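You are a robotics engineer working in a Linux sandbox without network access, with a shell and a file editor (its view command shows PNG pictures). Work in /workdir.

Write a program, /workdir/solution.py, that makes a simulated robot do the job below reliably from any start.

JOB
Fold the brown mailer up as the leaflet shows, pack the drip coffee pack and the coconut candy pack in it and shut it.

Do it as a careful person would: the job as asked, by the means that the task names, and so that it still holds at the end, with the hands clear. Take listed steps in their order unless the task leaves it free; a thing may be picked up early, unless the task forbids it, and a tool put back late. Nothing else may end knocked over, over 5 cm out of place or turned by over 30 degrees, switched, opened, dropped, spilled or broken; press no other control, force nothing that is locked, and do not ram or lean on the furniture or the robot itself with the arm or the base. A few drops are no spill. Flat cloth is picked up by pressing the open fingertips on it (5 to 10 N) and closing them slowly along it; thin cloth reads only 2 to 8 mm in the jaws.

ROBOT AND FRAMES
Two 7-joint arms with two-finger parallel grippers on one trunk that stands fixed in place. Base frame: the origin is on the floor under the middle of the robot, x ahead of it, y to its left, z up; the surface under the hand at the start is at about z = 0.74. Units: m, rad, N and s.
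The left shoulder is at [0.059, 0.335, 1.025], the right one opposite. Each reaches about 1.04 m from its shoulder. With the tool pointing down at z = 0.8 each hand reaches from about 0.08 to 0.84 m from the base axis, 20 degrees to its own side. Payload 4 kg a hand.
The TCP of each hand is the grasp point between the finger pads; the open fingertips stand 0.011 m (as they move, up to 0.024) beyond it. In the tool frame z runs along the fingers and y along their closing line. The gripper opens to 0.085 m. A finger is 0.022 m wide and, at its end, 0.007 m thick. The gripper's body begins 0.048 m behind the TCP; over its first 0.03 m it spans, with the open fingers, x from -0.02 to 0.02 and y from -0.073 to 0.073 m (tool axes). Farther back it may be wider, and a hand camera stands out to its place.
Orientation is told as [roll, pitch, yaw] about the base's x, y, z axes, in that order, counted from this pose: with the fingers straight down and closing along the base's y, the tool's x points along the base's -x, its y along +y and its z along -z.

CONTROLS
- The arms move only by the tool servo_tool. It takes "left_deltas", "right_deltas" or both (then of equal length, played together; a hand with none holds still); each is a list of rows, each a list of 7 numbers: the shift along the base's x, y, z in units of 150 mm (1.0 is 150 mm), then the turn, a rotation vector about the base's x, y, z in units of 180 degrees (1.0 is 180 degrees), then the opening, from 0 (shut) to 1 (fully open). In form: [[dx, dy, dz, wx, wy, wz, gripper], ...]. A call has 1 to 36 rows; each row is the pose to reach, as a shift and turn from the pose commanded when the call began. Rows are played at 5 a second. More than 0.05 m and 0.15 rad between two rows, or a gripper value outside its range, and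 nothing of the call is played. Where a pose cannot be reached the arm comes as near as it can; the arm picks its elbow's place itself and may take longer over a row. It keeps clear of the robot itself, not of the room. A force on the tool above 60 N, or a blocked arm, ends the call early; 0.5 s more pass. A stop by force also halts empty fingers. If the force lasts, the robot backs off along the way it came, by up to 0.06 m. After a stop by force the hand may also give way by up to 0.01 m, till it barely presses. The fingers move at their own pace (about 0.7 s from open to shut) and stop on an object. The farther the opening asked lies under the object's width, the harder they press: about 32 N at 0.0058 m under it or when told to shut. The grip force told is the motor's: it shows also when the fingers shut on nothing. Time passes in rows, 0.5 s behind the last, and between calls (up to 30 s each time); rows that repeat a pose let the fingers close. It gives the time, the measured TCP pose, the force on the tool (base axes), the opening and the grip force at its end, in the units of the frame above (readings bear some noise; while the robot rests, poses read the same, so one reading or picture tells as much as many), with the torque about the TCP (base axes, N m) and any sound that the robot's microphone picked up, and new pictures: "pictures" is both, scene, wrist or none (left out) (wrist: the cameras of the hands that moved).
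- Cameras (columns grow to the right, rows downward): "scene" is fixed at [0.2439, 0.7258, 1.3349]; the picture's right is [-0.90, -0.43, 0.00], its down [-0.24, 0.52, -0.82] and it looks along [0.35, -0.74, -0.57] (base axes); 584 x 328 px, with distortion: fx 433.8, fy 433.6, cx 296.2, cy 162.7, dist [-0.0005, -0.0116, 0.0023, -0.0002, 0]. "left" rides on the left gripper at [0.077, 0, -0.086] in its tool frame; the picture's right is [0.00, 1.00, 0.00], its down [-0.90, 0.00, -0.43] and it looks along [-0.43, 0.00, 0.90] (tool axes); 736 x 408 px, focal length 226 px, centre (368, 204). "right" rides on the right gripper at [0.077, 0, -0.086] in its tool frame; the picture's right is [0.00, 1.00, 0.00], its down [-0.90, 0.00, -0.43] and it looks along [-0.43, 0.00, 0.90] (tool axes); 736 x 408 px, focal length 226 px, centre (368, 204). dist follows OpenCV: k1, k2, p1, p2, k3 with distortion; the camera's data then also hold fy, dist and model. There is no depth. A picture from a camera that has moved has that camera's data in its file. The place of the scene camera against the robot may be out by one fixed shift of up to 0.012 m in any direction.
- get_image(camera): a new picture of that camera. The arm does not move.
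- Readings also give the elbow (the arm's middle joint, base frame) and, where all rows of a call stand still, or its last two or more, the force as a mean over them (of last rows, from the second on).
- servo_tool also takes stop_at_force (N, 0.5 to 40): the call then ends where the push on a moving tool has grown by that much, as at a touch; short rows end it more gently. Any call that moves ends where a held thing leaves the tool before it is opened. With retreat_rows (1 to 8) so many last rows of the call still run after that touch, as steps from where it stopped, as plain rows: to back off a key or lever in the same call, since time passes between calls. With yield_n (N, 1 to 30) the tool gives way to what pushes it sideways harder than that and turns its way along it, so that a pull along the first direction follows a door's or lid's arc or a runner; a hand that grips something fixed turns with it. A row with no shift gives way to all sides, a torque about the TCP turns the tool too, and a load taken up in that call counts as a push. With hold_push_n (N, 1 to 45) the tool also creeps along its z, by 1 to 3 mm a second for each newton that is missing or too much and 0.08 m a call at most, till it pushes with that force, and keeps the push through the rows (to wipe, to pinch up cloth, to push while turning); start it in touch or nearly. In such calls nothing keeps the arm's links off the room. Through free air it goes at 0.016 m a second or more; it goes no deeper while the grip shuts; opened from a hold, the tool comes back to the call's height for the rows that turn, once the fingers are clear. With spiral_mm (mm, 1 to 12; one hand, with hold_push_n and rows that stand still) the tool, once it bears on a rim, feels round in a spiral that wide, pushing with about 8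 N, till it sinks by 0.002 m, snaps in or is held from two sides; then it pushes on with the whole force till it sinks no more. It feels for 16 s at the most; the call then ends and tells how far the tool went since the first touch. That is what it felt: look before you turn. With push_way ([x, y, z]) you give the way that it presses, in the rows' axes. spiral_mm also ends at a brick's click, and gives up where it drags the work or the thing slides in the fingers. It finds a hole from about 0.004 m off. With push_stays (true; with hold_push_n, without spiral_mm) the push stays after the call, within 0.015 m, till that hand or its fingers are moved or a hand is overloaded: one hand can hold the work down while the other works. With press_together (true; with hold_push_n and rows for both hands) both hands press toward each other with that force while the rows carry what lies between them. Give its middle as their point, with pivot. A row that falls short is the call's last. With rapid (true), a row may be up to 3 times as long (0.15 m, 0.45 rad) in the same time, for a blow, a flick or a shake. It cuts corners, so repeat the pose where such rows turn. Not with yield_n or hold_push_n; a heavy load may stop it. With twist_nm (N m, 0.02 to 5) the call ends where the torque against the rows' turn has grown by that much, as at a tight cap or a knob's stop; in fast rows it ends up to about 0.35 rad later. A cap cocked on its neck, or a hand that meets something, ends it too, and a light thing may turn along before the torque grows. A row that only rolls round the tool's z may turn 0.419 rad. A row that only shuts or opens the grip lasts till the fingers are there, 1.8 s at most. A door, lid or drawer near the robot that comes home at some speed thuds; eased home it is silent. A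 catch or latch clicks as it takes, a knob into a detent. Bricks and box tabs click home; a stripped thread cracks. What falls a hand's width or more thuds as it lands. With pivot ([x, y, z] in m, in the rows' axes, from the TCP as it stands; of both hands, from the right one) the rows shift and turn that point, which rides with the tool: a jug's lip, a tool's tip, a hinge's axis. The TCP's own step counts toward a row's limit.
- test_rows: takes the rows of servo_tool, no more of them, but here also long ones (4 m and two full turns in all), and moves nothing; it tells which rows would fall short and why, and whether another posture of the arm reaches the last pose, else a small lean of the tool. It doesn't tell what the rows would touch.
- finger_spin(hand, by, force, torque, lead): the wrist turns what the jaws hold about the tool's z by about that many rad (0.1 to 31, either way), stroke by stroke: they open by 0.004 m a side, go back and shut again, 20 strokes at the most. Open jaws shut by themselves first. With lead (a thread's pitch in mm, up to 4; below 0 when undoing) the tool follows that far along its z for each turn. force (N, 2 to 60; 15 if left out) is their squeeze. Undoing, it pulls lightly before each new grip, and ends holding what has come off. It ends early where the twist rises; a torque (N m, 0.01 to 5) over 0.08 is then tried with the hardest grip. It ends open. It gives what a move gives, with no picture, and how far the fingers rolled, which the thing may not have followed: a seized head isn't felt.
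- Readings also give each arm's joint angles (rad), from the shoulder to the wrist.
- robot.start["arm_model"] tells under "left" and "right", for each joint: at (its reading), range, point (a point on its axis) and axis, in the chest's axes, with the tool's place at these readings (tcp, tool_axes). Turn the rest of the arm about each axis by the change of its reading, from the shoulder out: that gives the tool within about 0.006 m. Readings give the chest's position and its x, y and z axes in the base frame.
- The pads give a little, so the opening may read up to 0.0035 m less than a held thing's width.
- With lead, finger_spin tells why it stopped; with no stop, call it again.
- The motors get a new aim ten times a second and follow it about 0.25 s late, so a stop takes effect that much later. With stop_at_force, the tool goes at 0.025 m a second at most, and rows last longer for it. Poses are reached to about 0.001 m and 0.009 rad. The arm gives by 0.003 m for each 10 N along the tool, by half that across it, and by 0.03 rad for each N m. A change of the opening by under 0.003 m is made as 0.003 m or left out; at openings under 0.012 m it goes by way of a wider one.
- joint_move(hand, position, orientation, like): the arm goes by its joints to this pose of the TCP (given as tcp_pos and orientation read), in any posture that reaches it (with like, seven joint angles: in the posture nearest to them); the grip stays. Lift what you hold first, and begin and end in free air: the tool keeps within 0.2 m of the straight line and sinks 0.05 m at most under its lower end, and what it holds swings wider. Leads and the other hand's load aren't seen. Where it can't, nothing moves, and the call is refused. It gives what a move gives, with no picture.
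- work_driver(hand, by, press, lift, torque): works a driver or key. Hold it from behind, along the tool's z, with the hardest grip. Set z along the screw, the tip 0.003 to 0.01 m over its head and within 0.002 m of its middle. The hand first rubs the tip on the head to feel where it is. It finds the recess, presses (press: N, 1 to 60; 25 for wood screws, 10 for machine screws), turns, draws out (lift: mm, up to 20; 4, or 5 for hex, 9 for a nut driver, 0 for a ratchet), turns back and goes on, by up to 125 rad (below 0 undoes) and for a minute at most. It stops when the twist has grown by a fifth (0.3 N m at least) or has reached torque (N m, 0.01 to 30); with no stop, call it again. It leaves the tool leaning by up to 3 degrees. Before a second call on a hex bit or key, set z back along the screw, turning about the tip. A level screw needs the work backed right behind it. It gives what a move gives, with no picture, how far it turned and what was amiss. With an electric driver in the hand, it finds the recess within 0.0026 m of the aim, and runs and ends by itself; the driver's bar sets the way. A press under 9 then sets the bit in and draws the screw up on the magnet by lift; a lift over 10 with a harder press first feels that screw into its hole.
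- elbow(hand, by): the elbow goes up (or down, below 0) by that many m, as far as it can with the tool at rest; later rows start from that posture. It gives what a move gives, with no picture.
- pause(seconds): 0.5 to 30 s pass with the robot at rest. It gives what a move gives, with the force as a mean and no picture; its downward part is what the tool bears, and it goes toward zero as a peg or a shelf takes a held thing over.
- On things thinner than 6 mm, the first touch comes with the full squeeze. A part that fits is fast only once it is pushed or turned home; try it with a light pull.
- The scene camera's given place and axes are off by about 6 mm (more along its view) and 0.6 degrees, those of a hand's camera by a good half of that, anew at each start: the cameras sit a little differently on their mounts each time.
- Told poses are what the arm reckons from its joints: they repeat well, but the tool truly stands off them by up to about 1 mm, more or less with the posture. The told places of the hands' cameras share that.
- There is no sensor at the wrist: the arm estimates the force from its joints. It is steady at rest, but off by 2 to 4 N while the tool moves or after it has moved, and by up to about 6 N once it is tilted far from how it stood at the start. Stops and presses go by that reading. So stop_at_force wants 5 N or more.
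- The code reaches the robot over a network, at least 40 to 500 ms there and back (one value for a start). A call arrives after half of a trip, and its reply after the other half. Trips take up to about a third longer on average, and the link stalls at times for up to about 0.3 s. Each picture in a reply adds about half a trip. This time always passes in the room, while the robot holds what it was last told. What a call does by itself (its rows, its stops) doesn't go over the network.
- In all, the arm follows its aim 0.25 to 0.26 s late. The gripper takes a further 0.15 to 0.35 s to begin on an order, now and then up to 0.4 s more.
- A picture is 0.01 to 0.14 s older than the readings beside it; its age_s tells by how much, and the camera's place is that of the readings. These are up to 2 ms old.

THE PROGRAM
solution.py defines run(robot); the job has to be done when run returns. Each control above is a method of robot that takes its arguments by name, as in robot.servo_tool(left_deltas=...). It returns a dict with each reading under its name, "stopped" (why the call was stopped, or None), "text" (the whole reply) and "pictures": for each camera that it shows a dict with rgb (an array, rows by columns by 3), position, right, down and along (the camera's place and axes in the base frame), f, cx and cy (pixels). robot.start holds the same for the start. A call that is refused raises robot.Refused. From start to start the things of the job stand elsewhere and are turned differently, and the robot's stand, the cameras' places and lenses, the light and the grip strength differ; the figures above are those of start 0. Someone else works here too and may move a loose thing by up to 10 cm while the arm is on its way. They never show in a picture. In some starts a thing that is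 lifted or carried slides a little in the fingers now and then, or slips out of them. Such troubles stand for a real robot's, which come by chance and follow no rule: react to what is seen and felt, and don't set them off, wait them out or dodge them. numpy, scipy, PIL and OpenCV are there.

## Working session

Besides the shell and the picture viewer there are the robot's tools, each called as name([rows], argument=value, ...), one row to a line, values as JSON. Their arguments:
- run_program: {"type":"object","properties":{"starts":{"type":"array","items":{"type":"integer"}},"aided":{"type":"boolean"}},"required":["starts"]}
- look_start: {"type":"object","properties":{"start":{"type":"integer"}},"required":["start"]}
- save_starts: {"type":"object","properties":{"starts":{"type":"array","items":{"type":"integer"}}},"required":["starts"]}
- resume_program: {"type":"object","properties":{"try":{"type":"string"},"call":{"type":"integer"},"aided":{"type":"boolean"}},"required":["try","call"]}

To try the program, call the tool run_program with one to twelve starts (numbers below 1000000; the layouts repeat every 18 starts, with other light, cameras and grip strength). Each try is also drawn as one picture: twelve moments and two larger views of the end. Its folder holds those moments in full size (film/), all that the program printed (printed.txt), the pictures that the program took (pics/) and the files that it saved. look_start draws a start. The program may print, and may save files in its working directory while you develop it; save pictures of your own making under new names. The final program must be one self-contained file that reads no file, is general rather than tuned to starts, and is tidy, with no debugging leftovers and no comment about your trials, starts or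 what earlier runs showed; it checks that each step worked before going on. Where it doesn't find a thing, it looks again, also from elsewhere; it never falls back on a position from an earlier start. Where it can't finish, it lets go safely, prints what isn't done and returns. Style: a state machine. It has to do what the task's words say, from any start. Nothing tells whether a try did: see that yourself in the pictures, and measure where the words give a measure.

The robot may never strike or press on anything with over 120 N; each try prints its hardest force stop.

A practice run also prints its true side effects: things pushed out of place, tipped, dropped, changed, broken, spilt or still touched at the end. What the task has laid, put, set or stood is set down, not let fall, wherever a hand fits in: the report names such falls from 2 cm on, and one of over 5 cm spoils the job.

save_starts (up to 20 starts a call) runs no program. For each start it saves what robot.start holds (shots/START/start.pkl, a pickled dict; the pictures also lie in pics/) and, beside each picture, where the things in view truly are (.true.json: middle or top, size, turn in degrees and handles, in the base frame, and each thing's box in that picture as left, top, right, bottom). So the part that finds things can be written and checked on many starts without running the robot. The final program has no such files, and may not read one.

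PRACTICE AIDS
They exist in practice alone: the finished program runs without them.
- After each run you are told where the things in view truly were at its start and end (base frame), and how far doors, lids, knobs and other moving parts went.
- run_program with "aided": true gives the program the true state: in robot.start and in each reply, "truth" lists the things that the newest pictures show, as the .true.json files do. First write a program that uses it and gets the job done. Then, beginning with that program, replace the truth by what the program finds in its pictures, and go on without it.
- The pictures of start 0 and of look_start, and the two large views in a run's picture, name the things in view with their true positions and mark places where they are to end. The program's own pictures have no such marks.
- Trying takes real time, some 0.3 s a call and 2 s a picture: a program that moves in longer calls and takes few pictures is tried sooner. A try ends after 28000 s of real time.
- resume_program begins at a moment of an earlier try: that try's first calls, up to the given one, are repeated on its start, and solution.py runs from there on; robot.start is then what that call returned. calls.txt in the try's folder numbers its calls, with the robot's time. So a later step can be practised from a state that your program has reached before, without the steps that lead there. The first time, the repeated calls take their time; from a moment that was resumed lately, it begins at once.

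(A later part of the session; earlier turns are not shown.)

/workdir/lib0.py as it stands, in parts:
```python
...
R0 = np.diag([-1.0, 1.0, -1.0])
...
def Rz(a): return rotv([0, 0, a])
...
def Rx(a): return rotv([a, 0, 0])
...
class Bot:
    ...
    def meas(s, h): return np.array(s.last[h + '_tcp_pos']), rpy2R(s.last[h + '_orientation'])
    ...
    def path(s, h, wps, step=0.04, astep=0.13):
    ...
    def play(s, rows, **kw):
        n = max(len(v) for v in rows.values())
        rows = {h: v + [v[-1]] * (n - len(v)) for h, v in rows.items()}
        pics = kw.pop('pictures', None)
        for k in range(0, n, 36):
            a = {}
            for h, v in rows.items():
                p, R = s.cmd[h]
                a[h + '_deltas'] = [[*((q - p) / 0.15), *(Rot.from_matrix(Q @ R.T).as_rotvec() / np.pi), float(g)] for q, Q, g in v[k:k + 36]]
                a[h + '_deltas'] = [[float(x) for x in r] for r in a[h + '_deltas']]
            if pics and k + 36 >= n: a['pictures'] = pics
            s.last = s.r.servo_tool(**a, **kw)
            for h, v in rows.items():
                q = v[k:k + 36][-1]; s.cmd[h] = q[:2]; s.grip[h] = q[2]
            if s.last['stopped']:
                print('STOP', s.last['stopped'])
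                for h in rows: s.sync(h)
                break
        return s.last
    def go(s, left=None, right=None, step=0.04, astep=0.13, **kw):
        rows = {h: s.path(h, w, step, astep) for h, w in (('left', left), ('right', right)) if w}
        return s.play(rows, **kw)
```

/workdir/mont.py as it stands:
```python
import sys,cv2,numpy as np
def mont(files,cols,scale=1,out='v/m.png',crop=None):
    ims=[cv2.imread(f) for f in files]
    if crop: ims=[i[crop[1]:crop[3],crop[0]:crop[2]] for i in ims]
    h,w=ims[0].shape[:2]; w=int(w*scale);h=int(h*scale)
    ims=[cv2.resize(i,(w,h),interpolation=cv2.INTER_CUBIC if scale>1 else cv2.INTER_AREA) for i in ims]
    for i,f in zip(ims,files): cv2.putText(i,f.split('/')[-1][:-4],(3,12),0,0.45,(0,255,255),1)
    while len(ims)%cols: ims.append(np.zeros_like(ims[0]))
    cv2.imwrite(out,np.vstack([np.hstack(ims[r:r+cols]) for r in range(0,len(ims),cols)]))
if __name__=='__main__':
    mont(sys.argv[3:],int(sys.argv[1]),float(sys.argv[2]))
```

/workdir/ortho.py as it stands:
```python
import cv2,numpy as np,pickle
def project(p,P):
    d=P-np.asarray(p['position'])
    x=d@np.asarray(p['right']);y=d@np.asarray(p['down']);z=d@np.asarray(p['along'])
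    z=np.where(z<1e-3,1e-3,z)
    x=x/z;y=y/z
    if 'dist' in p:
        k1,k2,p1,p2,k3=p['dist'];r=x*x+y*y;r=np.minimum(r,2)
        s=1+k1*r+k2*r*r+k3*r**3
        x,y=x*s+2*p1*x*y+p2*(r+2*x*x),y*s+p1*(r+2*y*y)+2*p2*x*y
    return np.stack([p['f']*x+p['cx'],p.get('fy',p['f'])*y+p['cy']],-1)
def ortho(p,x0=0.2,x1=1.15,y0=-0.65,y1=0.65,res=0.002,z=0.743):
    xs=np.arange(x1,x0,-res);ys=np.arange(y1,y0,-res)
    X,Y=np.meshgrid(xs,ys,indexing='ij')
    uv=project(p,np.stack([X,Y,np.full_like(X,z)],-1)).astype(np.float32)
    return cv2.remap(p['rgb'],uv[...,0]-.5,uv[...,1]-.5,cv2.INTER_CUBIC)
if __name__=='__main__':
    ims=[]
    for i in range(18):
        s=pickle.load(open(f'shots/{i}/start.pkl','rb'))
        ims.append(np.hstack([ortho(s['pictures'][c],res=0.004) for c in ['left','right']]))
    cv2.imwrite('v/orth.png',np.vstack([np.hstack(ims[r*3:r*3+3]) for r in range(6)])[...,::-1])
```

View /workdir/v/m.png

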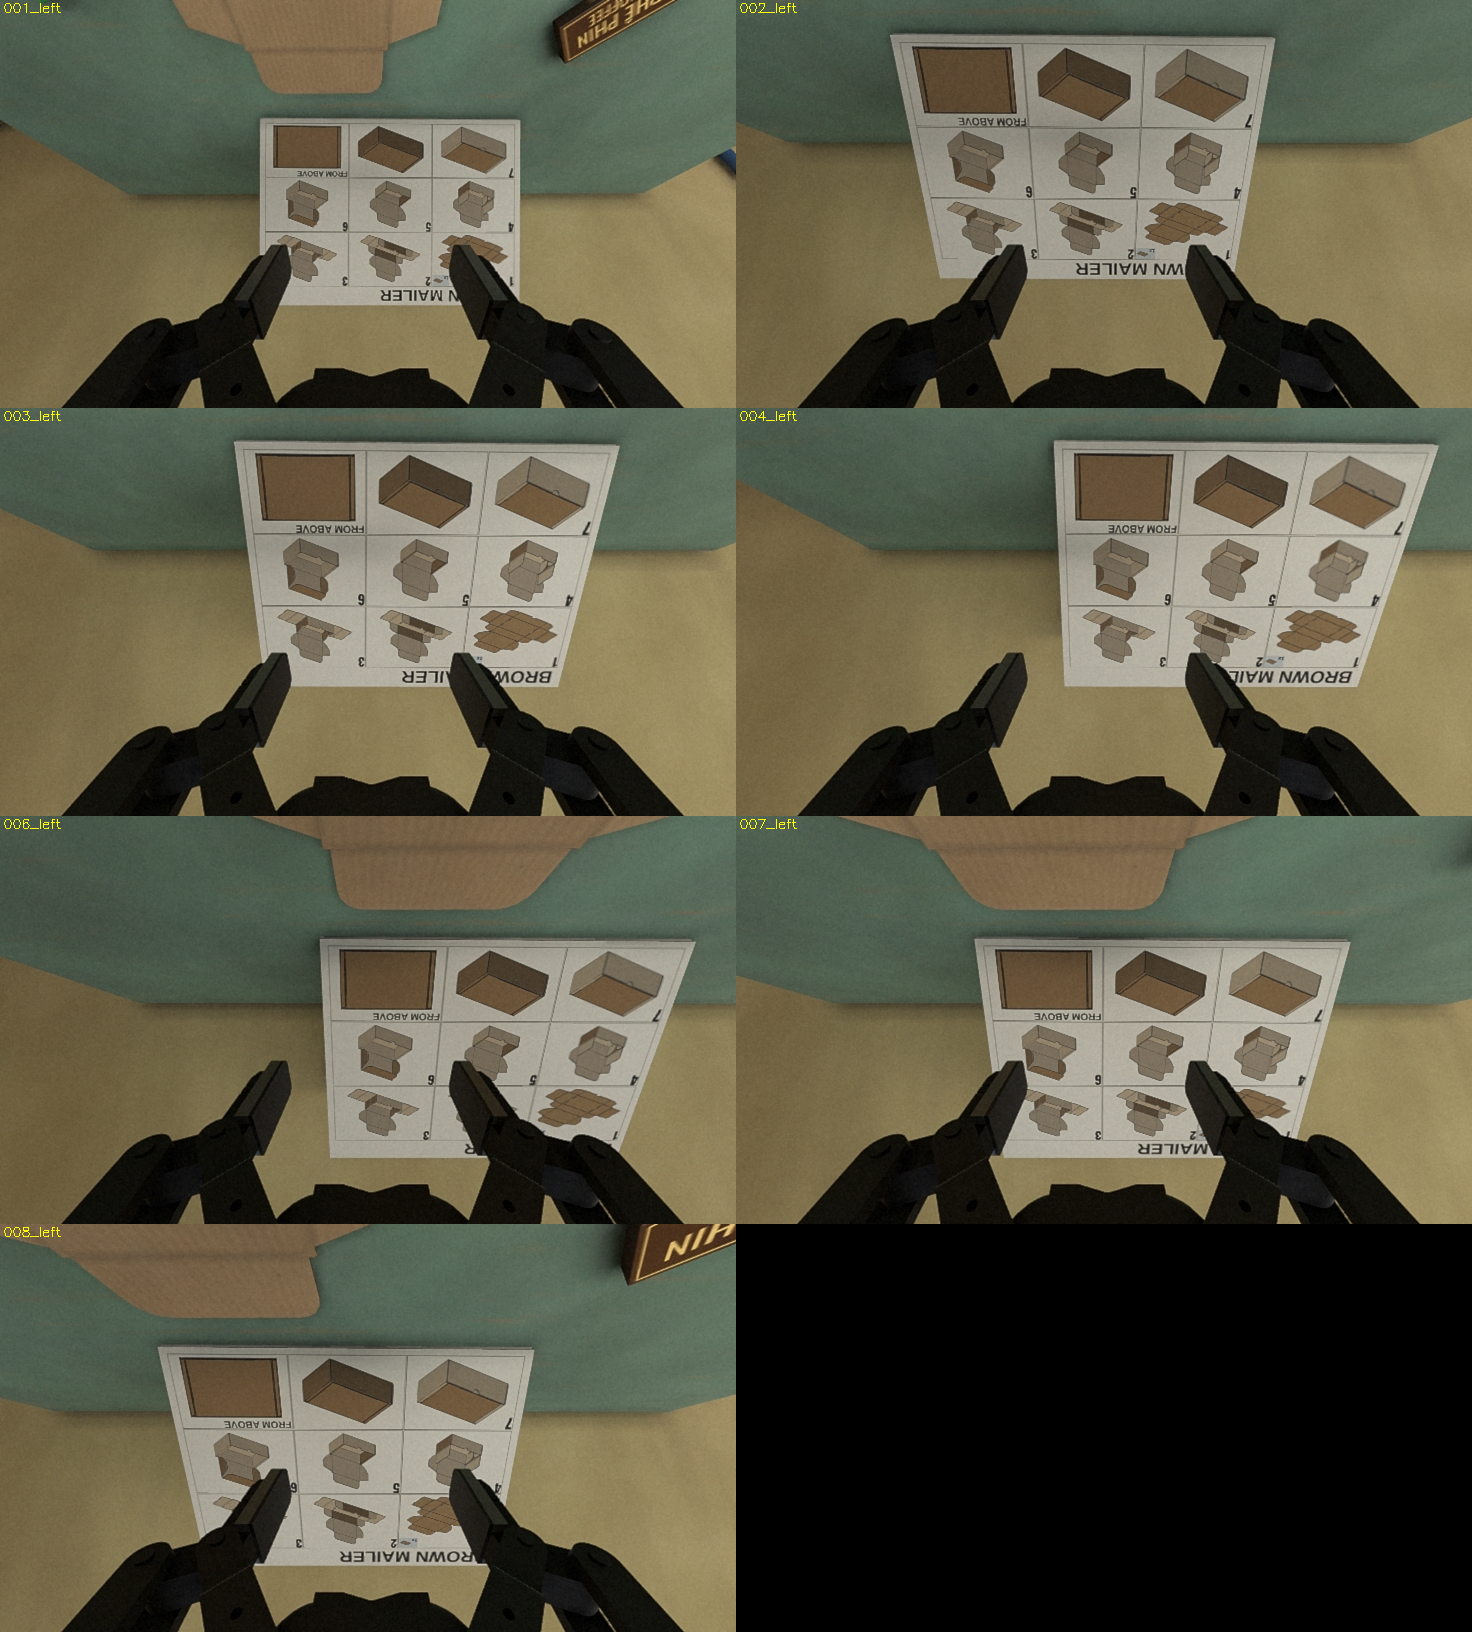

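```bash
cd /workdir; python3 - <<E
import cv2,numpy as np,json
from ortho import *
im=cv2.imread('runs/002_start0/pics/003_left.png')
H=cv2.getPerspectiveTransform(np.float32([[558,277],[265,277],[234,33],[620,36]]),np.float32([[0,0],[1200,0],[1200,1000],[0,1000]]))
cv2.imwrite('v/leaf.png',cv2.warpPerspective(im,H,(1200,1000),flags=cv2.INTER_CUBIC))
p=json.load(open('runs/002_start0/pics/010_left.json'));p['rgb']=cv2.imread('runs/002_start0/pics/010_left.png');print({k:v for k,v in p.items() if k!='rgb'})
cv2.imwrite('v/m.png',p['rgb'])
E
```

```text
{'position': [0.5151, 0.0152, 1.0628], 'right': [-0.0008, 1.0, -0.0034], 'down': [0.9999, 0.0009, 0.0173], 'along': [0.0173, -0.0033, -0.9999], 'f': 225.8, 'cx': 368.0, 'cy': 204.0, 'age_s': 0.026}
```

View /workdir/v/leaf.png

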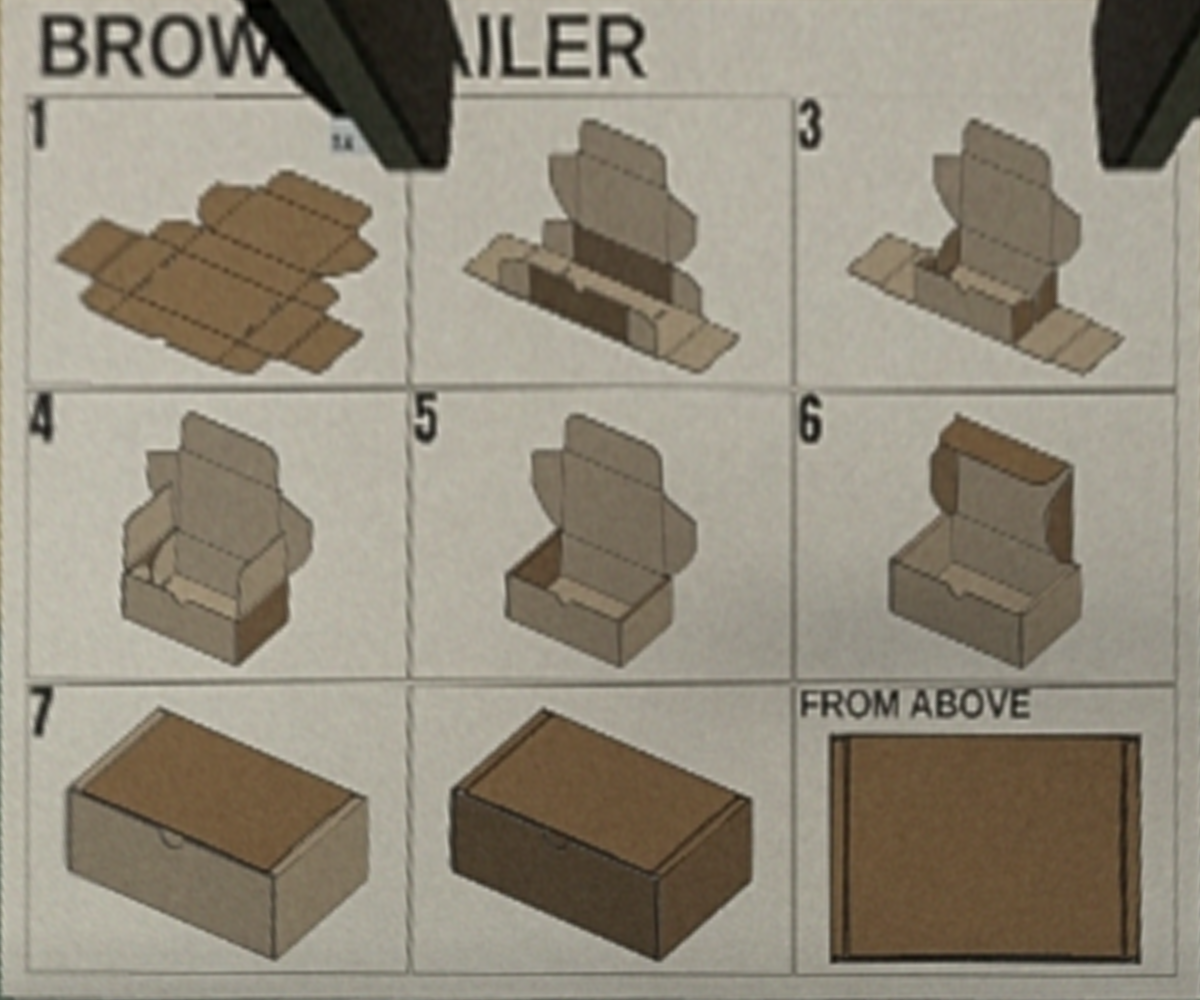

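View /workdir/v/m.png

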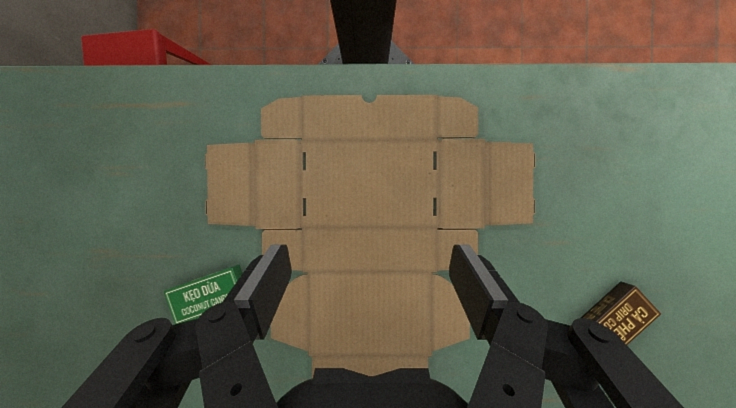

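```bash
cd /workdir; cat >> lib0.py <<'E'
TIP = 0.024
def unit(v): v = np.array(v, float); return v / np.linalg.norm(v)
def frame(z, x):
    z = unit(z); x = np.array(x, float); x = unit(x - z * (x @ z)); return np.column_stack([x, np.cross(z, x), z])
SH = {'left inner wall':'Li','left wall top':'Lt','left outer wall':'Lo','right inner wall':'Ri','right wall top':'Rt','right outer wall':'Ro','left front ear':'Lfe','left back ear':'Lbe','right front ear':'Rfe','right back ear':'Rbe','front wall':'F','back wall':'B','lid':'lid','left lid wing':'Lw','right lid wing':'Rw','tuck flap':'T'}
def show(b, tag=''):
    r = b.last; t = {x['name']: x for x in r.get('truth') or []}
    s = ' '.join(f"{v}={t['brown mailer '+k]['now']:.0f}" for k, v in SH.items() if 'brown mailer ' + k in t and abs(t['brown mailer '+k]['now']) >= 1)
    m = t.get('brown mailer')
    print(f"[{tag}] t={r['time']} FL={r['left_wrist_force']} FR={r['right_wrist_force']}", (m['centre'], m['yaw'], m['tilt']) if m else '', s)
def lowest(R, g=0):
    c = np.array([[sx * 0.011, sy * 0.0075, TIP] for sx in (-1, 1) for sy in (-1, 1)]) @ R.T
    return c
def at(R, pt, dirs):
    """TCP position so that the closed tip's extreme corner coordinates along the axes equal pt"""
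    c = lowest(R); p = np.array(pt, float)
    for k in range(3):
        p[k] -= c[:, k].max() if dirs[k] > 0 else c[:, k].min() if dirs[k] < 0 else c[:, k].mean()
    return p
E
cat > e2.py <<'E'
def run(robot):
    b = Bot(robot); O = np.array([0.491, 0.015, 0.74])
    RR = Rx(35*D) @ R0; RL = Rx(-20*D) @ R0
    pr = at(RR, O + [0.0, -0.05, 0.003], (0,0,-1))
    pl = at(RL, O + [-0.131, 0.05, 0.0], (1,0,-1))
    up = np.array([0,0,1.]); X = np.array([1.,0,0])
    b.go(right=[(pr+0.1*up,RR,0),(pr+0.008*up,RR,0)], left=[(pl+0.1*up,RL,0),(pl+0.008*up,RL,0)], pictures='scene'); show(b,'above')
    r = b.go(right=[(pr-0.01*up,RR,0)], step=0.002, stop_at_force=6); print(r['text'][-400:]); print(b.meas('right')[0]-pr); show(b)
    r = b.go(right=[(None,None)]*4, hold_push_n=12, push_way=[0,0,-1], push_stays=True); print(r['text'][-400:]); print(b.meas('right')[0]-pr); show(b)
    r = b.go(left=[(pl-0.01*up,RL,0)], step=0.002, stop_at_force=6); print(b.meas('left')[0]-pl); show(b)
    p = b.meas('left')[0]+0.001*up
    b.go(left=[(p,RL,0)]); print(b.meas('left')[0]-pl); show(b)
    r = b.go(left=[(p+0.015*X,RL,0)], step=0.001, stop_at_force=6, pictures='both'); print(b.meas('left')[0]-pl); show(b,'edge')
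    p = b.meas('left')[0]; L=0.063
    def arc(a, sq=0.001): return p + X*(L-(L-sq)*np.cos(a*D)) + up*(L-sq)*np.sin(a*D)
    for a0,a1 in ((0,10),(10,20),(20,35),(35,50)):
        b.go(left=[(arc(a),RL,0) for a in np.linspace(a0,a1,6)[1:]], pictures='scene'); show(b,f'arc {a1}')
    q = arc(50)
    b.go(left=[(q-0.04*X,RL,0)], step=0.01, pictures='both'); show(b,'release')
    for tgt in (-0.065,-0.055,-0.045,-0.03):
        q = at(RL, O + [-0.135, 0.05, 0.015], (1,0,-1))
        b.go(left=[(q+0.03*up,RL,0),(q,RL,0), (at(RL, O + [-0.11, 0.05, 0.015], (1,0,-1)),RL,0), (at(RL, O + [tgt, 0.05, 0.03], (1,0,-1)),RL,0)], step=0.01, pictures='scene'); show(b,f'push {tgt}')
        b.go(left=[(q+0.02*up,RL,0)], step=0.01, pictures='scene'); show(b,'release')
    robot.pause(seconds=10); b.last=robot.get_image(camera='scene'); print([ (t['name'],t['now']) for t in b.last['truth'] if t.get('now')])
E
cat lib0.py e2.py > solution.py
```

```text
(no output)
```

run_program(starts=[0], aided=true)

```text
start 0: the program ran to its end; ended at 62 s after 21 calls; force stops 0; side effects: gift box is still touched; picture: runs/003_start0/film.png
truly, at the start (base frame, m): brown mailer middle [0.491, 0.015, 0.741], turned -90.0 degrees; drip coffee pack middle [0.686, 0.346, 0.749], turned -47.0 degrees; brown mailer inside top [0.495, 0.015, 0.743], turned -90.0 degrees; coconut candy pack middle [0.645, -0.21, 0.749], turned 109.0 degrees; brown mailer left inner wall middle [0.49, 0.214, 0.741], turned to 0.0 degrees (shut 90.0, open 0.0); brown mailer left wall top middle [0.49, 0.18, 0.741], turned to 0.0 degrees (shut 90.0, open 0.0); brown mailer left outer wall middle [0.491, 0.145, 0.741], turned to 0.0 degrees (shut 90.0, open 0.0); brown mailer left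 front ear middle [0.399, 0.137, 0.741], turned to -0.0 degrees (shut 90.0, open 0.0); brown mailer left back ear middle [0.582, 0.137, 0.741], turned to 0.0 degrees (shut 90.0, open 0.0); brown mailer right front ear middle [0.399, -0.108, 0.741], turned to -0.0 degrees (shut 90.0, open 0.0); brown mailer right wall top middle [0.491, -0.15, 0.741], turned to 0.0 degrees (shut 90.0, open 0.0); brown mailer right outer wall middle [0.491, -0.115, 0.741], turned to 0.0 degrees (shut 90.0, open 0.0); brown mailer right inner wall middle [0.491, -0.184, 0.741], turned to 0.0 degrees (shut 90.0, open 0.0); brown mailer right back ear middle [0.583, -0.107, 0.741], turned to 0.0 degrees (shut 90.0, open 0.0); brown mailer front wall middle [0.398, 0.015, 0.741], turned to 0.0 degrees (shut 90.0, open 0.0); brown mailer left lid wing middle [0.676, 0.126, 0.741], turned to 0.0 degrees (shut 90.0, open 0.0)
truly, at the end (base frame, m): brown mailer middle [0.495, 0.015, 0.741], turned -92.0 degrees; drip coffee pack middle [0.686, 0.346, 0.749], turned -47.0 degrees; brown mailer inside top [0.499, 0.015, 0.743], turned -92.0 degrees; coconut candy pack middle [0.645, -0.21, 0.749], turned 109.0 degrees; brown mailer right outer wall middle [0.491, -0.115, 0.742], turned to 0.0 degrees (shut 90.0, open 0.0); brown mailer front wall middle [0.402, 0.018, 0.742], turned to 1.0 degrees (shut 90.0, open 0.0); brown mailer right wall top middle [0.49, -0.15, 0.742], turned to -0.0 degrees (shut 90.0, open 0.0); brown mailer left front ear middle [0.407, 0.14, 0.742], turned to 0.0 degrees (shut 90.0, open 0.0); brown mailer right back ear middle [0.583, -0.11, 0.742], turned to 0.0 degrees (shut 90.0, open 0.0); brown mailer right front ear middle [0.4, -0.104, 0.742], turned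 to 0.0 degrees (shut 90.0, open 0.0); brown mailer back wall middle [0.588, 0.012, 0.741], turned to 0.0 degrees (shut 90.0, open 0.0); brown mailer right inner wall middle [0.489, -0.184, 0.742], turned to -0.0 degrees (shut 90.0, open 0.0); brown mailer left outer wall middle [0.499, 0.145, 0.742], turned to 0.0 degrees (shut 90.0, open 0.0); brown mailer right lid wing middle [0.677, -0.101, 0.742], turned to 0.0 degrees (shut 90.0, open 0.0); brown mailer lid middle [0.679, 0.01, 0.741], turned to -0.0 degrees (shut 90.0, open 0.0); brown mailer left wall top middle [0.5, 0.18, 0.742], turned to -0.0 degrees (shut 90.0, open 0.0)
truly, parts that move: brown mailer left inner wall turns from 90 (shut) to 0 (open) degrees: 0 at the start, 0 to 0 on the way, -0 at the end; brown mailer left wall top turns from 90 (shut) to 0 (open) degrees: 0 at the start, 0 to 0 on the way, -0 at the end; brown mailer left outer wall turns from 90 (shut) to 0 (open) degrees: 0 at the start, 0 to 0 on the way, 0 at the end; brown mailer left front ear turns from 90 (shut) to 0 (open) degrees: -0 at the start, -0 to -0 on the way, 0 at the end; brown mailer left back ear turns from 90 (shut) to 0 (open) degrees: 0 at the start, 0 to 0 on the way, 0 at the end; brown mailer right front ear turns from 90 (shut) to 0 (open) degrees: -0 at the start, -0 to -0 on the way, 0 at the end; brown mailer right wall top turns from 90 (shut) to 0 (open) degrees: 0 at the start, 0 to 0 on the way, -0 at the end; brown mailer right outer wall turns from 90 (shut) to 0 (open) degrees: 0 at the start, 0 to 0 on the way, 0 at the end
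    -0.00033417 -0.00186147]
[] t=5.5 FL=[-0.2, 2.1, -0.2] FR=[-1.5, 1.9, 0.9] ([0.491, 0.015, 0.741], -90.0, 0) 
, 9.16]
right_still pressing with: 12
right_torque: [0.06, -0.15, -0.02]
right_opening: 0.0
right_grasp_force: 25.2
right_joint angles: [-0.279, 1.059, -0.822, 1.852, 0.307, 0.304, 2.695]
right_elbow: [0.4079, -0.4381, 1.235]
right joints allow a turn about the tool's z of: [6.283, -1.222]
chest position: [-0.0002, 0.0, 1.0249]
chest axes: [[1.0, 0.0, 0.0003], [0.0, 1.0, 0.0], [-0.0003, 0.0, 1.0]]
[ 0.0006     -0.00053417 -0.00326147]
[] t=7.0 FL=[-0.2, 2.1, 0.0] FR=[-5.0, -0.7, 11.3] ([0.491, 0.015, 0.741], -90.0, 0) 
STOP stopped in row 7 (left hand): the force on the tool changed by as much as was asked; the commanded pose now lies on the row's line, as far along as the tool got
[-0.0002      0.00029152 -0.00101777]
[] t=9.2 FL=[-0.2, 1.9, 1.7] FR=[-4.9, -0.7, 11.5] ([0.491, 0.015, 0.741], -90.0, 0) 
[-0.0006      0.00039152  0.00018223]
[] t=10.1 FL=[-0.8, 2.0, 2.0] FR=[-4.9, -0.7, 11.5] ([0.491, 0.015, 0.741], -90.0, 0) 
[ 1.19000000e-02 -8.48343982e-06 -6.17773974e-04]
[edge] t=14.0 FL=[-5.1, 1.9, 0.7] FR=[-1.5, -1.3, 13.0] ([0.495, 0.015, 0.741], -92.0, 0) 
[arc 10] t=16.0 FL=[-0.6, 1.0, 0.5] FR=[-1.4, -1.0, 12.6] ([0.495, 0.015, 0.741], -92.0, 0) F=1
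[arc 20] t=17.9 FL=[-0.2, 1.8, 0.0] FR=[-1.4, -1.0, 12.6] ([0.495, 0.015, 0.741], -92.0, 0) F=1
[arc 35] t=19.8 FL=[-0.4, 1.4, -0.1] FR=[-1.4, -1.0, 12.5] ([0.495, 0.015, 0.741], -92.0, 0) F=1
[arc 50] t=21.6 FL=[-0.8, 3.1, 0.2] FR=[-1.4, -0.9, 12.5] ([0.495, 0.015, 0.741], -92.0, 0) F=1
[release] t=23.3 FL=[-0.6, 2.5, -0.4] FR=[-1.2, -0.8, 12.3] ([0.495, 0.015, 0.741], -92.0, 0) F=1
[push -0.065] t=26.9 FL=[-1.4, 0.8, 0.4] FR=[-1.2, -0.8, 12.3] ([0.495, 0.015, 0.741], -92.0, 0) F=1
[release] t=29.4 FL=[-1.3, 2.5, 1.2] FR=[-1.3, -1.0, 12.7] ([0.495, 0.015, 0.741], -92.0, 0) F=1
[push -0.055] t=33.3 FL=[-2.0, 1.6, 0.5] FR=[-1.9, -1.1, 12.8] ([0.495, 0.015, 0.741], -92.0, 0) F=1
[release] t=36.0 FL=[0.3, 2.2, 0.3] FR=[-1.8, -1.2, 12.7] ([0.495, 0.015, 0.741], -92.0, 0) F=1
[push -0.045] t=40.0 FL=[0.0, 1.7, 0.2] FR=[-2.0, -1.3, 13.0] ([0.495, 0.015, 0.741], -92.0, 0) F=1
[release] t=42.9 FL=[0.5, 1.7, 0.9] FR=[-2.1, -1.7, 13.3] ([0.495, 0.015, 0.741], -92.0, 0) F=1
[push -0.03] t=47.4 FL=[-0.7, 0.2, 0.1] FR=[-1.5, -1.0, 10.8] ([0.495, 0.015, 0.741], -92.0, 0) F=1
[release] t=50.6 FL=[0.4, 2.8, 1.9] FR=[-1.7, -1.3, 12.8] ([0.495, 0.015, 0.741], -92.0, 0) F=1
[('brown mailer front wall', 1.0)]
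```

```bash
cd /workdir; ls runs/003_start0/pics | tr '\n' ' '; head -c 900 runs/003_start0/printed.txt; cd runs/003_start0/pics; python3 - <<E
import sys; sys.path.insert(0,'/workdir')
from mont import *
import glob
f=sorted(glob.glob('*_left.png'))[1:3]+sorted(glob.glob('*_scene.png'))[2:4]
mont(f,2,1,'/workdir/v/m.png')
E
```

```text
000_left.json 000_left.png 000_right.json 000_right.png 000_scene.json 000_scene.png 001_scene.json 001_scene.png 007_left.json 007_left.png 007_scene.json 007_scene.png 008_scene.json 008_scene.png 009_scene.json 009_scene.png 010_scene.json 010_scene.png 011_scene.json 011_scene.png 012_left.json 012_left.png 012_scene.json 012_scene.png 013_scene.json 013_scene.png 014_scene.json 014_scene.png 015_scene.json 015_scene.png 016_scene.json 016_scene.png 017_scene.json 017_scene.png 018_scene.json 018_scene.png 019_scene.json 019_scene.png 020_scene.json 020_scene.png 023_scene.json 023_scene.png [above] t=2.9 FL=[-1.2, 2.0, 1.0] FR=[-1.7, 1.6, -0.5] ([0.491, 0.015, 0.741], -90.0, 0) 
STOP stopped in row 9 (right hand): the force on the tool changed by as much as was asked; the commanded pose now lies on the row's line, as far along as the tool got
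 -0.82, 1.852, 0.304, 0.309, 2.691]
right_elbow: [0.4079, -0.4361, 1.2371]
right joints allow a turn about the tool's z of: [6.283, -1.222]
chest position: [0.0, 0.0, 1.0249]
chest axes: [[1.0, 0.0, 0.0], [0.0, 1.0, 0.0], [0.0, 0.0, 1.0]]
stopped in row 9 (right hand): the force on the tool changed by as much as was asked; the commanded pose now lies on the row's line, as far along as the tool got
[ 0.0005     -0.00033417 -0.00186147]
[] t=5.5 FL=[-0.2, 2.1, -0.2] FR=[-1.5, 1.9, 0.9] ([0.491, 0.015, 0.741], -90.0, 0) 
, 9.16]
right_still pressing with: 12
right_torque: [0.06, -0.15, -0.02]
right_opening: 0.0
right_grasp_force: 25.2
rig
```

View /workdir/v/m.png

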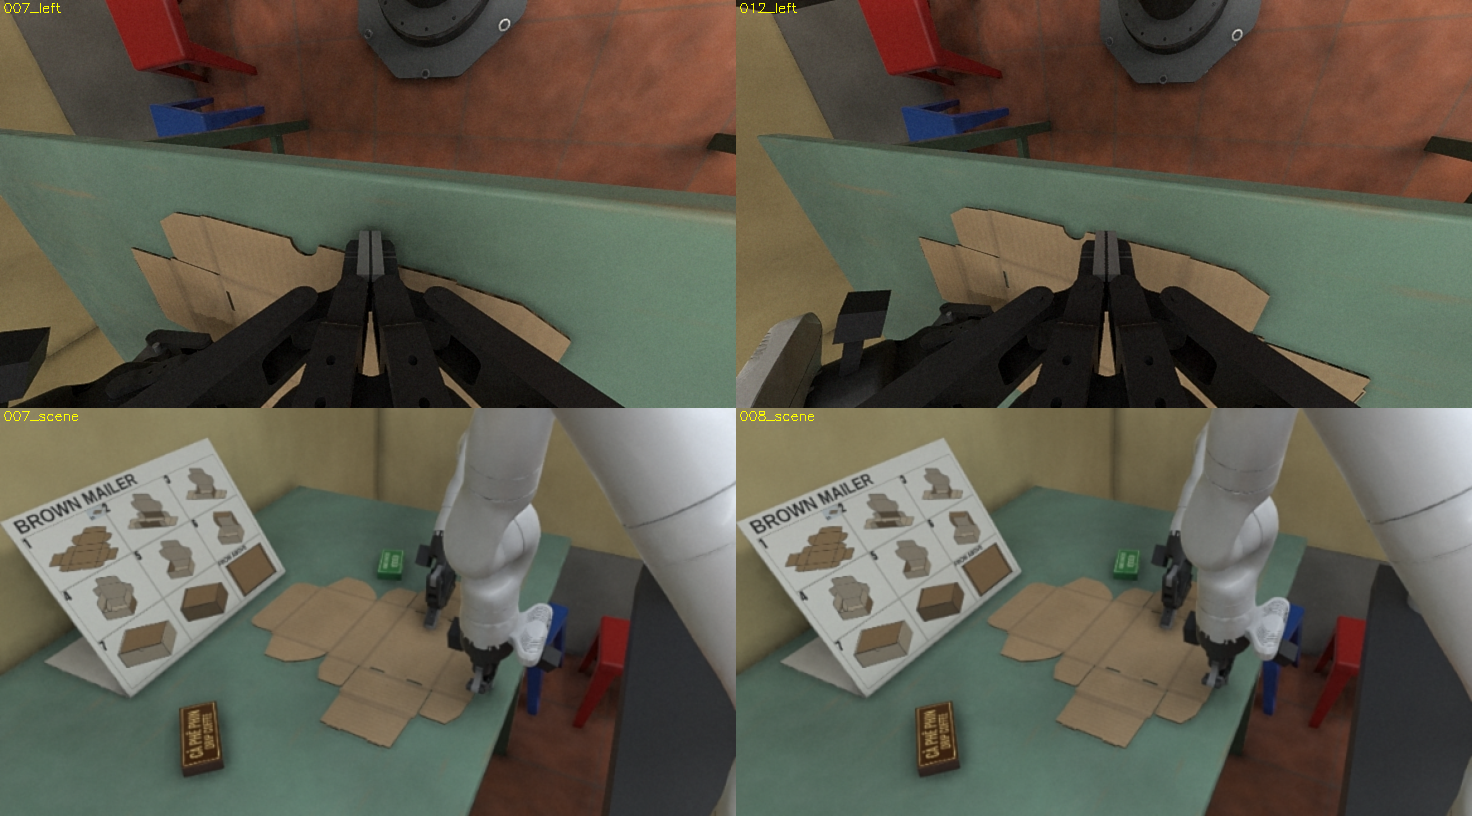

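```bash
cd /workdir; sed -i "s/print('STOP', s.last\['stopped'\])/print('STOP', s.last['stopped'][:70])/" lib0.py; cat > e2.py <<'E'
def run(robot):
    b = Bot(robot); O = np.array([0.491, 0.015, 0.74])
    up = np.array([0,0,1.]); X = np.array([1.,0,0])
    RR = Rx(35*D) @ Rz(90*D) @ R0; RL = R0
    pr = O + [0.005, -0.05, 0.003+0.011*np.cos(35*D)+0.011*np.sin(35*D)]
    pl = at(RL, O + [-0.131, 0.025, 0.0], (1,0,-1))
    b.go(right=[(pr+0.1*up,RR,0.7),(pr+0.015*up,RR,0.7)], left=[(pl+0.1*up,RL,0),(pl+0.008*up,RL,0)], pictures='scene'); show(b,'above')
    r = b.go(right=[(pr-0.01*up,RR,.7)], step=0.002, stop_at_force=6);  print(b.meas('right')[0]-pr); show(b)
    r = b.go(right=[(None,None)]*4, hold_push_n=25, push_way=[0,0,-1], push_stays=True);  print(b.meas('right')[0]-pr); show(b)
    r = b.go(left=[(pl-0.01*up,RL,0)], step=0.002, stop_at_force=6); print(b.meas('left')[0]-pl); show(b)
    p = b.meas('left')[0]+0.001*up
    b.go(left=[(p,RL,0)]); print(b.meas('left')[0]-pl); show(b)
    r = b.go(left=[(p+0.015*X,RL,0)], step=0.001, stop_at_force=6, pictures='scene'); print(b.meas('left')[0]-pl); show(b,'edge')
    p = b.cmd['left'][0]; L=0.063
    def arc(a, sq=0.001): return p + X*(L-(L-sq)*np.cos(a*D)) + up*(L-sq)*np.sin(a*D)
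    for a0,a1 in ((0,2),(2,5),(5,10),(10,20),(20,35),(35,50)):
        b.go(left=[(arc(a),RL,0) for a in np.linspace(a0,a1,6)[1:]], pictures='scene'); show(b,f'arc {a1}')
    q = arc(50)
    b.go(left=[(q-0.04*X,RL,0)], step=0.01, pictures='both'); show(b,'release')
E
cat lib0.py e2.py > solution.py
```

```text
(no output)
```

run_program(starts=[0], aided=true)

```text
start 0: the program ran to its end; ended at 28 s after 13 calls; force stops 0; side effects: none; picture: runs/004_start0/film.png
truly, at the start (base frame, m): brown mailer middle [0.491, 0.015, 0.741], turned -90.0 degrees; drip coffee pack middle [0.686, 0.346, 0.749], turned -47.0 degrees; brown mailer inside top [0.495, 0.015, 0.743], turned -90.0 degrees; coconut candy pack middle [0.645, -0.21, 0.749], turned 109.0 degrees; brown mailer left inner wall middle [0.49, 0.214, 0.741], turned to 0.0 degrees (shut 90.0, open 0.0); brown mailer left wall top middle [0.49, 0.18, 0.741], turned to 0.0 degrees (shut 90.0, open 0.0); brown mailer left outer wall middle [0.491, 0.145, 0.741], turned to 0.0 degrees (shut 90.0, open 0.0); brown mailer left front ear middle [0.399, 0.137, 0.741], turned to -0.0 degrees (shut 90.0, open 0.0); brown mailer left back ear middle [0.582, 0.137, 0.741], turned to 0.0 degrees (shut 90.0, open 0.0); brown mailer right front ear middle [0.399, -0.108, 0.741], turned to -0.0 degrees (shut 90.0, open 0.0); brown mailer right wall top middle [0.491, -0.15, 0.741], turned to 0.0 degrees (shut 90.0, open 0.0); brown mailer right outer wall middle [0.491, -0.115, 0.741], turned to 0.0 degrees (shut 90.0, open 0.0); brown mailer right inner wall middle [0.491, -0.184, 0.741], turned to 0.0 degrees (shut 90.0, open 0.0); brown mailer right back ear middle [0.583, -0.107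, 0.741], turned to 0.0 degrees (shut 90.0, open 0.0); brown mailer front wall middle [0.398, 0.015, 0.741], turned to 0.0 degrees (shut 90.0, open 0.0); brown mailer left lid wing middle [0.676, 0.126, 0.741], turned to 0.0 degrees (shut 90.0, open 0.0)
truly, at the end (base frame, m): brown mailer middle [0.501, 0.014, 0.742], turned -90.0 degrees; drip coffee pack middle [0.686, 0.346, 0.749], turned -47.0 degrees; brown mailer inside top [0.505, 0.014, 0.743], turned -90.0 degrees; coconut candy pack middle [0.645, -0.21, 0.749], turned 109.0 degrees; brown mailer front wall middle [0.408, 0.015, 0.742], turned to -0.0 degrees (shut 90.0, open 0.0); brown mailer right outer wall middle [0.5, -0.116, 0.742], turned to -0.0 degrees (shut 90.0, open 0.0); brown mailer left front ear middle [0.409, 0.137, 0.742], turned to 0.0 degrees (shut 90.0, open 0.0); brown mailer right front ear middle [0.409, -0.108, 0.742], turned to 0.0 degrees (shut 90.0, open 0.0); brown mailer right wall top middle [0.5, -0.151, 0.742], turned to -0.0 degrees (shut 90.0, open 0.0); brown mailer right back ear middle [0.592, -0.108, 0.742], turned to 0.0 degrees (shut 90.0, open 0.0); brown mailer back wall middle [0.594, 0.014, 0.742], turned to -0.0 degrees (shut 90.0, open 0.0); brown mailer right inner wall middle [0.5, -0.185, 0.742], turned to -0.0 degrees (shut 90.0, open 0.0); brown mailer left outer wall middle [0.501, 0.144, 0.742], turned to 0.0 degrees (shut 90.0, open 0.0); brown mailer left wall top middle [0.501, 0.179, 0.742], turned to -0.0 degrees (shut 90.0, open 0.0); brown mailer right lid wing middle [0.686, -0.096, 0.742], turned to 0.0 degrees (shut 90.0, open 0.0); brown mailer lid middle [0.685, 0.014, 0.742], turned to 0.0 degrees (shut 90.0, open 0.0)
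truly, parts that move: brown mailer left inner wall turns from 90 (shut) to 0 (open) degrees: 0 at the start, 0 to 0 on the way, -0 at the end; brown mailer left wall top turns from 90 (shut) to 0 (open) degrees: 0 at the start, 0 to 0 on the way, -0 at the end; brown mailer left outer wall turns from 90 (shut) to 0 (open) degrees: 0 at the start, 0 to 0 on the way, 0 at the end; brown mailer left front ear turns from 90 (shut) to 0 (open) degrees: -0 at the start, -0 to -0 on the way, 0 at the end; brown mailer left back ear turns from 90 (shut) to 0 (open) degrees: 0 at the start, 0 to 0 on the way, 0 at the end; brown mailer right front ear turns from 90 (shut) to 0 (open) degrees: -0 at the start, -0 to -0 on the way, 0 at the end; brown mailer right wall top turns from 90 (shut) to 0 (open) degrees: 0 at the start, 0 to 0 on the way, -0 at the end; brown mailer right outer wall turns from 90 (shut) to 0 (open) degrees: 0 at the start, 0 to 0 on the way, -0 at the end
[above] t=3.5 FL=[0.1, 1.3, 1.2] FR=[-0.7, 0.9, -1.3] ([0.491, 0.015, 0.741], -90.0, 0) 
[-0.006      -0.0109      0.09857999]
[] t=7.0 FL=[0.1, 1.3, 1.1] FR=[-0.9, 1.0, -0.3] ([0.491, 0.015, 0.741], -90.0, 0) 
[-0.0066     -0.0121      0.09437999]
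[] t=7.9 FL=[0.1, 1.3, 1.1] FR=[-0.8, 1.9, 0.3] ([0.491, 0.015, 0.741], -90.0, 0) 
STOP stopped in row 7 (left hand): the force on the tool changed by as much
[ 0.     -0.0001  0.0003]
[] t=10.1 FL=[-0.3, 1.2, 0.8] FR=[-1.1, 1.3, -0.5] ([0.491, 0.015, 0.741], -90.0, 0) 
[3.0e-04 1.0e-04 1.3e-03]
[] t=11.0 FL=[1.1, 0.4, 0.5] FR=[-2.2, 1.1, 0.2] ([0.491, 0.015, 0.741], -90.0, 0) 
[1.45e-02 1.00e-04 1.20e-03]
[edge] t=15.0 FL=[-2.0, 0.4, 1.3] FR=[-2.2, 0.8, 0.1] ([0.499, 0.015, 0.742], -90.0, 0) 
[arc 2] t=16.9 FL=[-0.8, 0.0, 0.7] FR=[-2.2, 0.8, 0.3] ([0.501, 0.014, 0.742], -90.0, 0) 
[arc 5] t=18.7 FL=[0.5, -0.3, 0.6] FR=[-2.2, 0.8, 0.2] ([0.501, 0.014, 0.742], -90.0, 0) 
[arc 10] t=20.6 FL=[-0.8, 0.7, 0.7] FR=[-2.3, 0.7, 0.2] ([0.501, 0.014, 0.742], -90.0, 0) 
[arc 20] t=22.4 FL=[-1.1, 1.8, 0.2] FR=[-2.3, 0.8, 0.1] ([0.501, 0.014, 0.742], -90.0, 0) 
[arc 35] t=24.3 FL=[-0.1, 1.8, -0.4] FR=[-2.2, 0.8, 0.2] ([0.501, 0.014, 0.742], -90.0, 0) 
[arc 50] t=26.2 FL=[-0.6, 1.1, 0.5] FR=[-2.3, 0.8, 0.2] ([0.501, 0.014, 0.742], -90.0, 0) 
[release] t=27.8 FL=[1.1, 1.7, 0.6] FR=[-2.3, 0.8, 0.3] ([0.501, 0.014, 0.742], -90.0, 0)
```

```bash
cd /workdir; ls runs/004_start0/film; python3 -c "
import cv2;print(cv2.imread('runs/004_start0/film.png').shape)
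import glob
for f in sorted(glob.glob('runs/004_start0/film/*')): print(f,cv2.imread(f).shape)" | tail -4
```

```text
00_0s.png
01_3s.png
02_10s.png
03_15s.png
04_17s.png
05_19s.png
06_21s.png
07_22s.png
08_24s.png
09_26s.png
10_28s.png
11_28s.png
runs/004_start0/film/08_24s.png (400, 640, 3)
runs/004_start0/film/09_26s.png (400, 640, 3)
runs/004_start0/film/10_28s.png (400, 640, 3)
runs/004_start0/film/11_28s.png (400, 640, 3)
```

View /workdir/runs/004_start0/film.png

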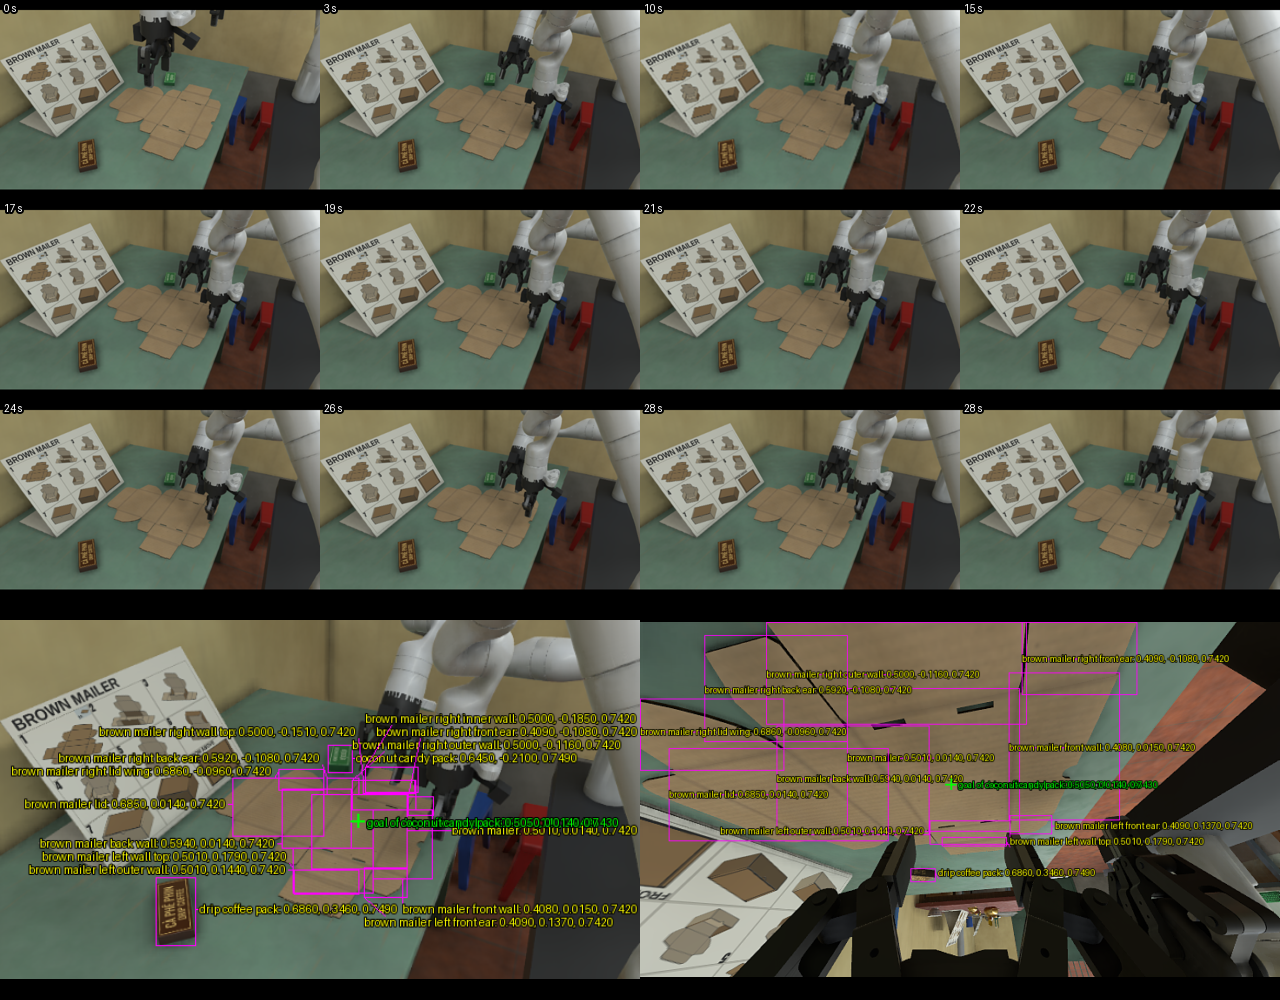

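```bash
cd /workdir; cat > e2.py <<'E'
def run(robot):
    b = Bot(robot); O = np.array([0.491, 0.015, 0.74])
    up = np.array([0,0,1.]); X = np.array([0,-1.,0])
    RR = Rx(20*D) @ Rz(90*D) @ R0; RL = Rz(-90*D)@R0
    pr = O + [0.0, -0.03, 0.003+0.011*np.cos(20*D)+0.011*np.sin(20*D)]
    pl = at(RL, O + [0.0, 0.237, 0.0], (0,-1,-1))
    b.go(right=[(pr+0.1*up,RR,1),(pr+0.01*up,RR,1)], left=[(pl+0.1*up,RL,0),(pl+0.008*up,RL,0)], pictures='scene'); show(b,'above')
    r = b.go(right=[(pr-0.01*up,RR,1)], step=0.002, stop_at_force=6);  print(b.meas('right')[0]-pr)
    r = b.go(right=[(None,None)]*4, hold_push_n=25, push_way=[0,0,-1], push_stays=True);  print(b.meas('right')[0]-pr); show(b)
    r = b.go(left=[(pl-0.01*up,RL,0)], step=0.002, stop_at_force=6); print(b.meas('left')[0]-pl)
    p = b.meas('left')[0]+0.001*up
    b.go(left=[(p,RL,0)]); print(b.meas('left')[0]-pl); show(b)
    r = b.go(left=[(p+0.015*X,RL,0)], step=0.001, stop_at_force=6, pictures='scene'); print(b.meas('left')[0]-pl); show(b,'edge')
    p = b.cmd['left'][0]; L=0.132
    def arc(a, sq=0.001): return p + X*(L-(L-sq)*np.cos(a*D)) + up*(L-sq)*np.sin(a*D)
    for a0,a1 in ((0,2),(2,5),(5,10),(10,20),(20,35),(35,50)):
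        b.go(left=[(arc(a),RL,0) for a in np.linspace(a0,a1,6)[1:]], pictures='scene'); show(b,f'arc {a1}')
    q = arc(50)
    b.go(left=[(q-0.06*X,RL,0)], step=0.01, pictures='both'); show(b,'release')
    print(robot.test_rows(left_deltas=[[0,-0.2*k,0,0,0,0,0] for k in range(1,9)])['text'])
E
cat lib0.py e2.py > solution.py
```

```text
(no output)
```

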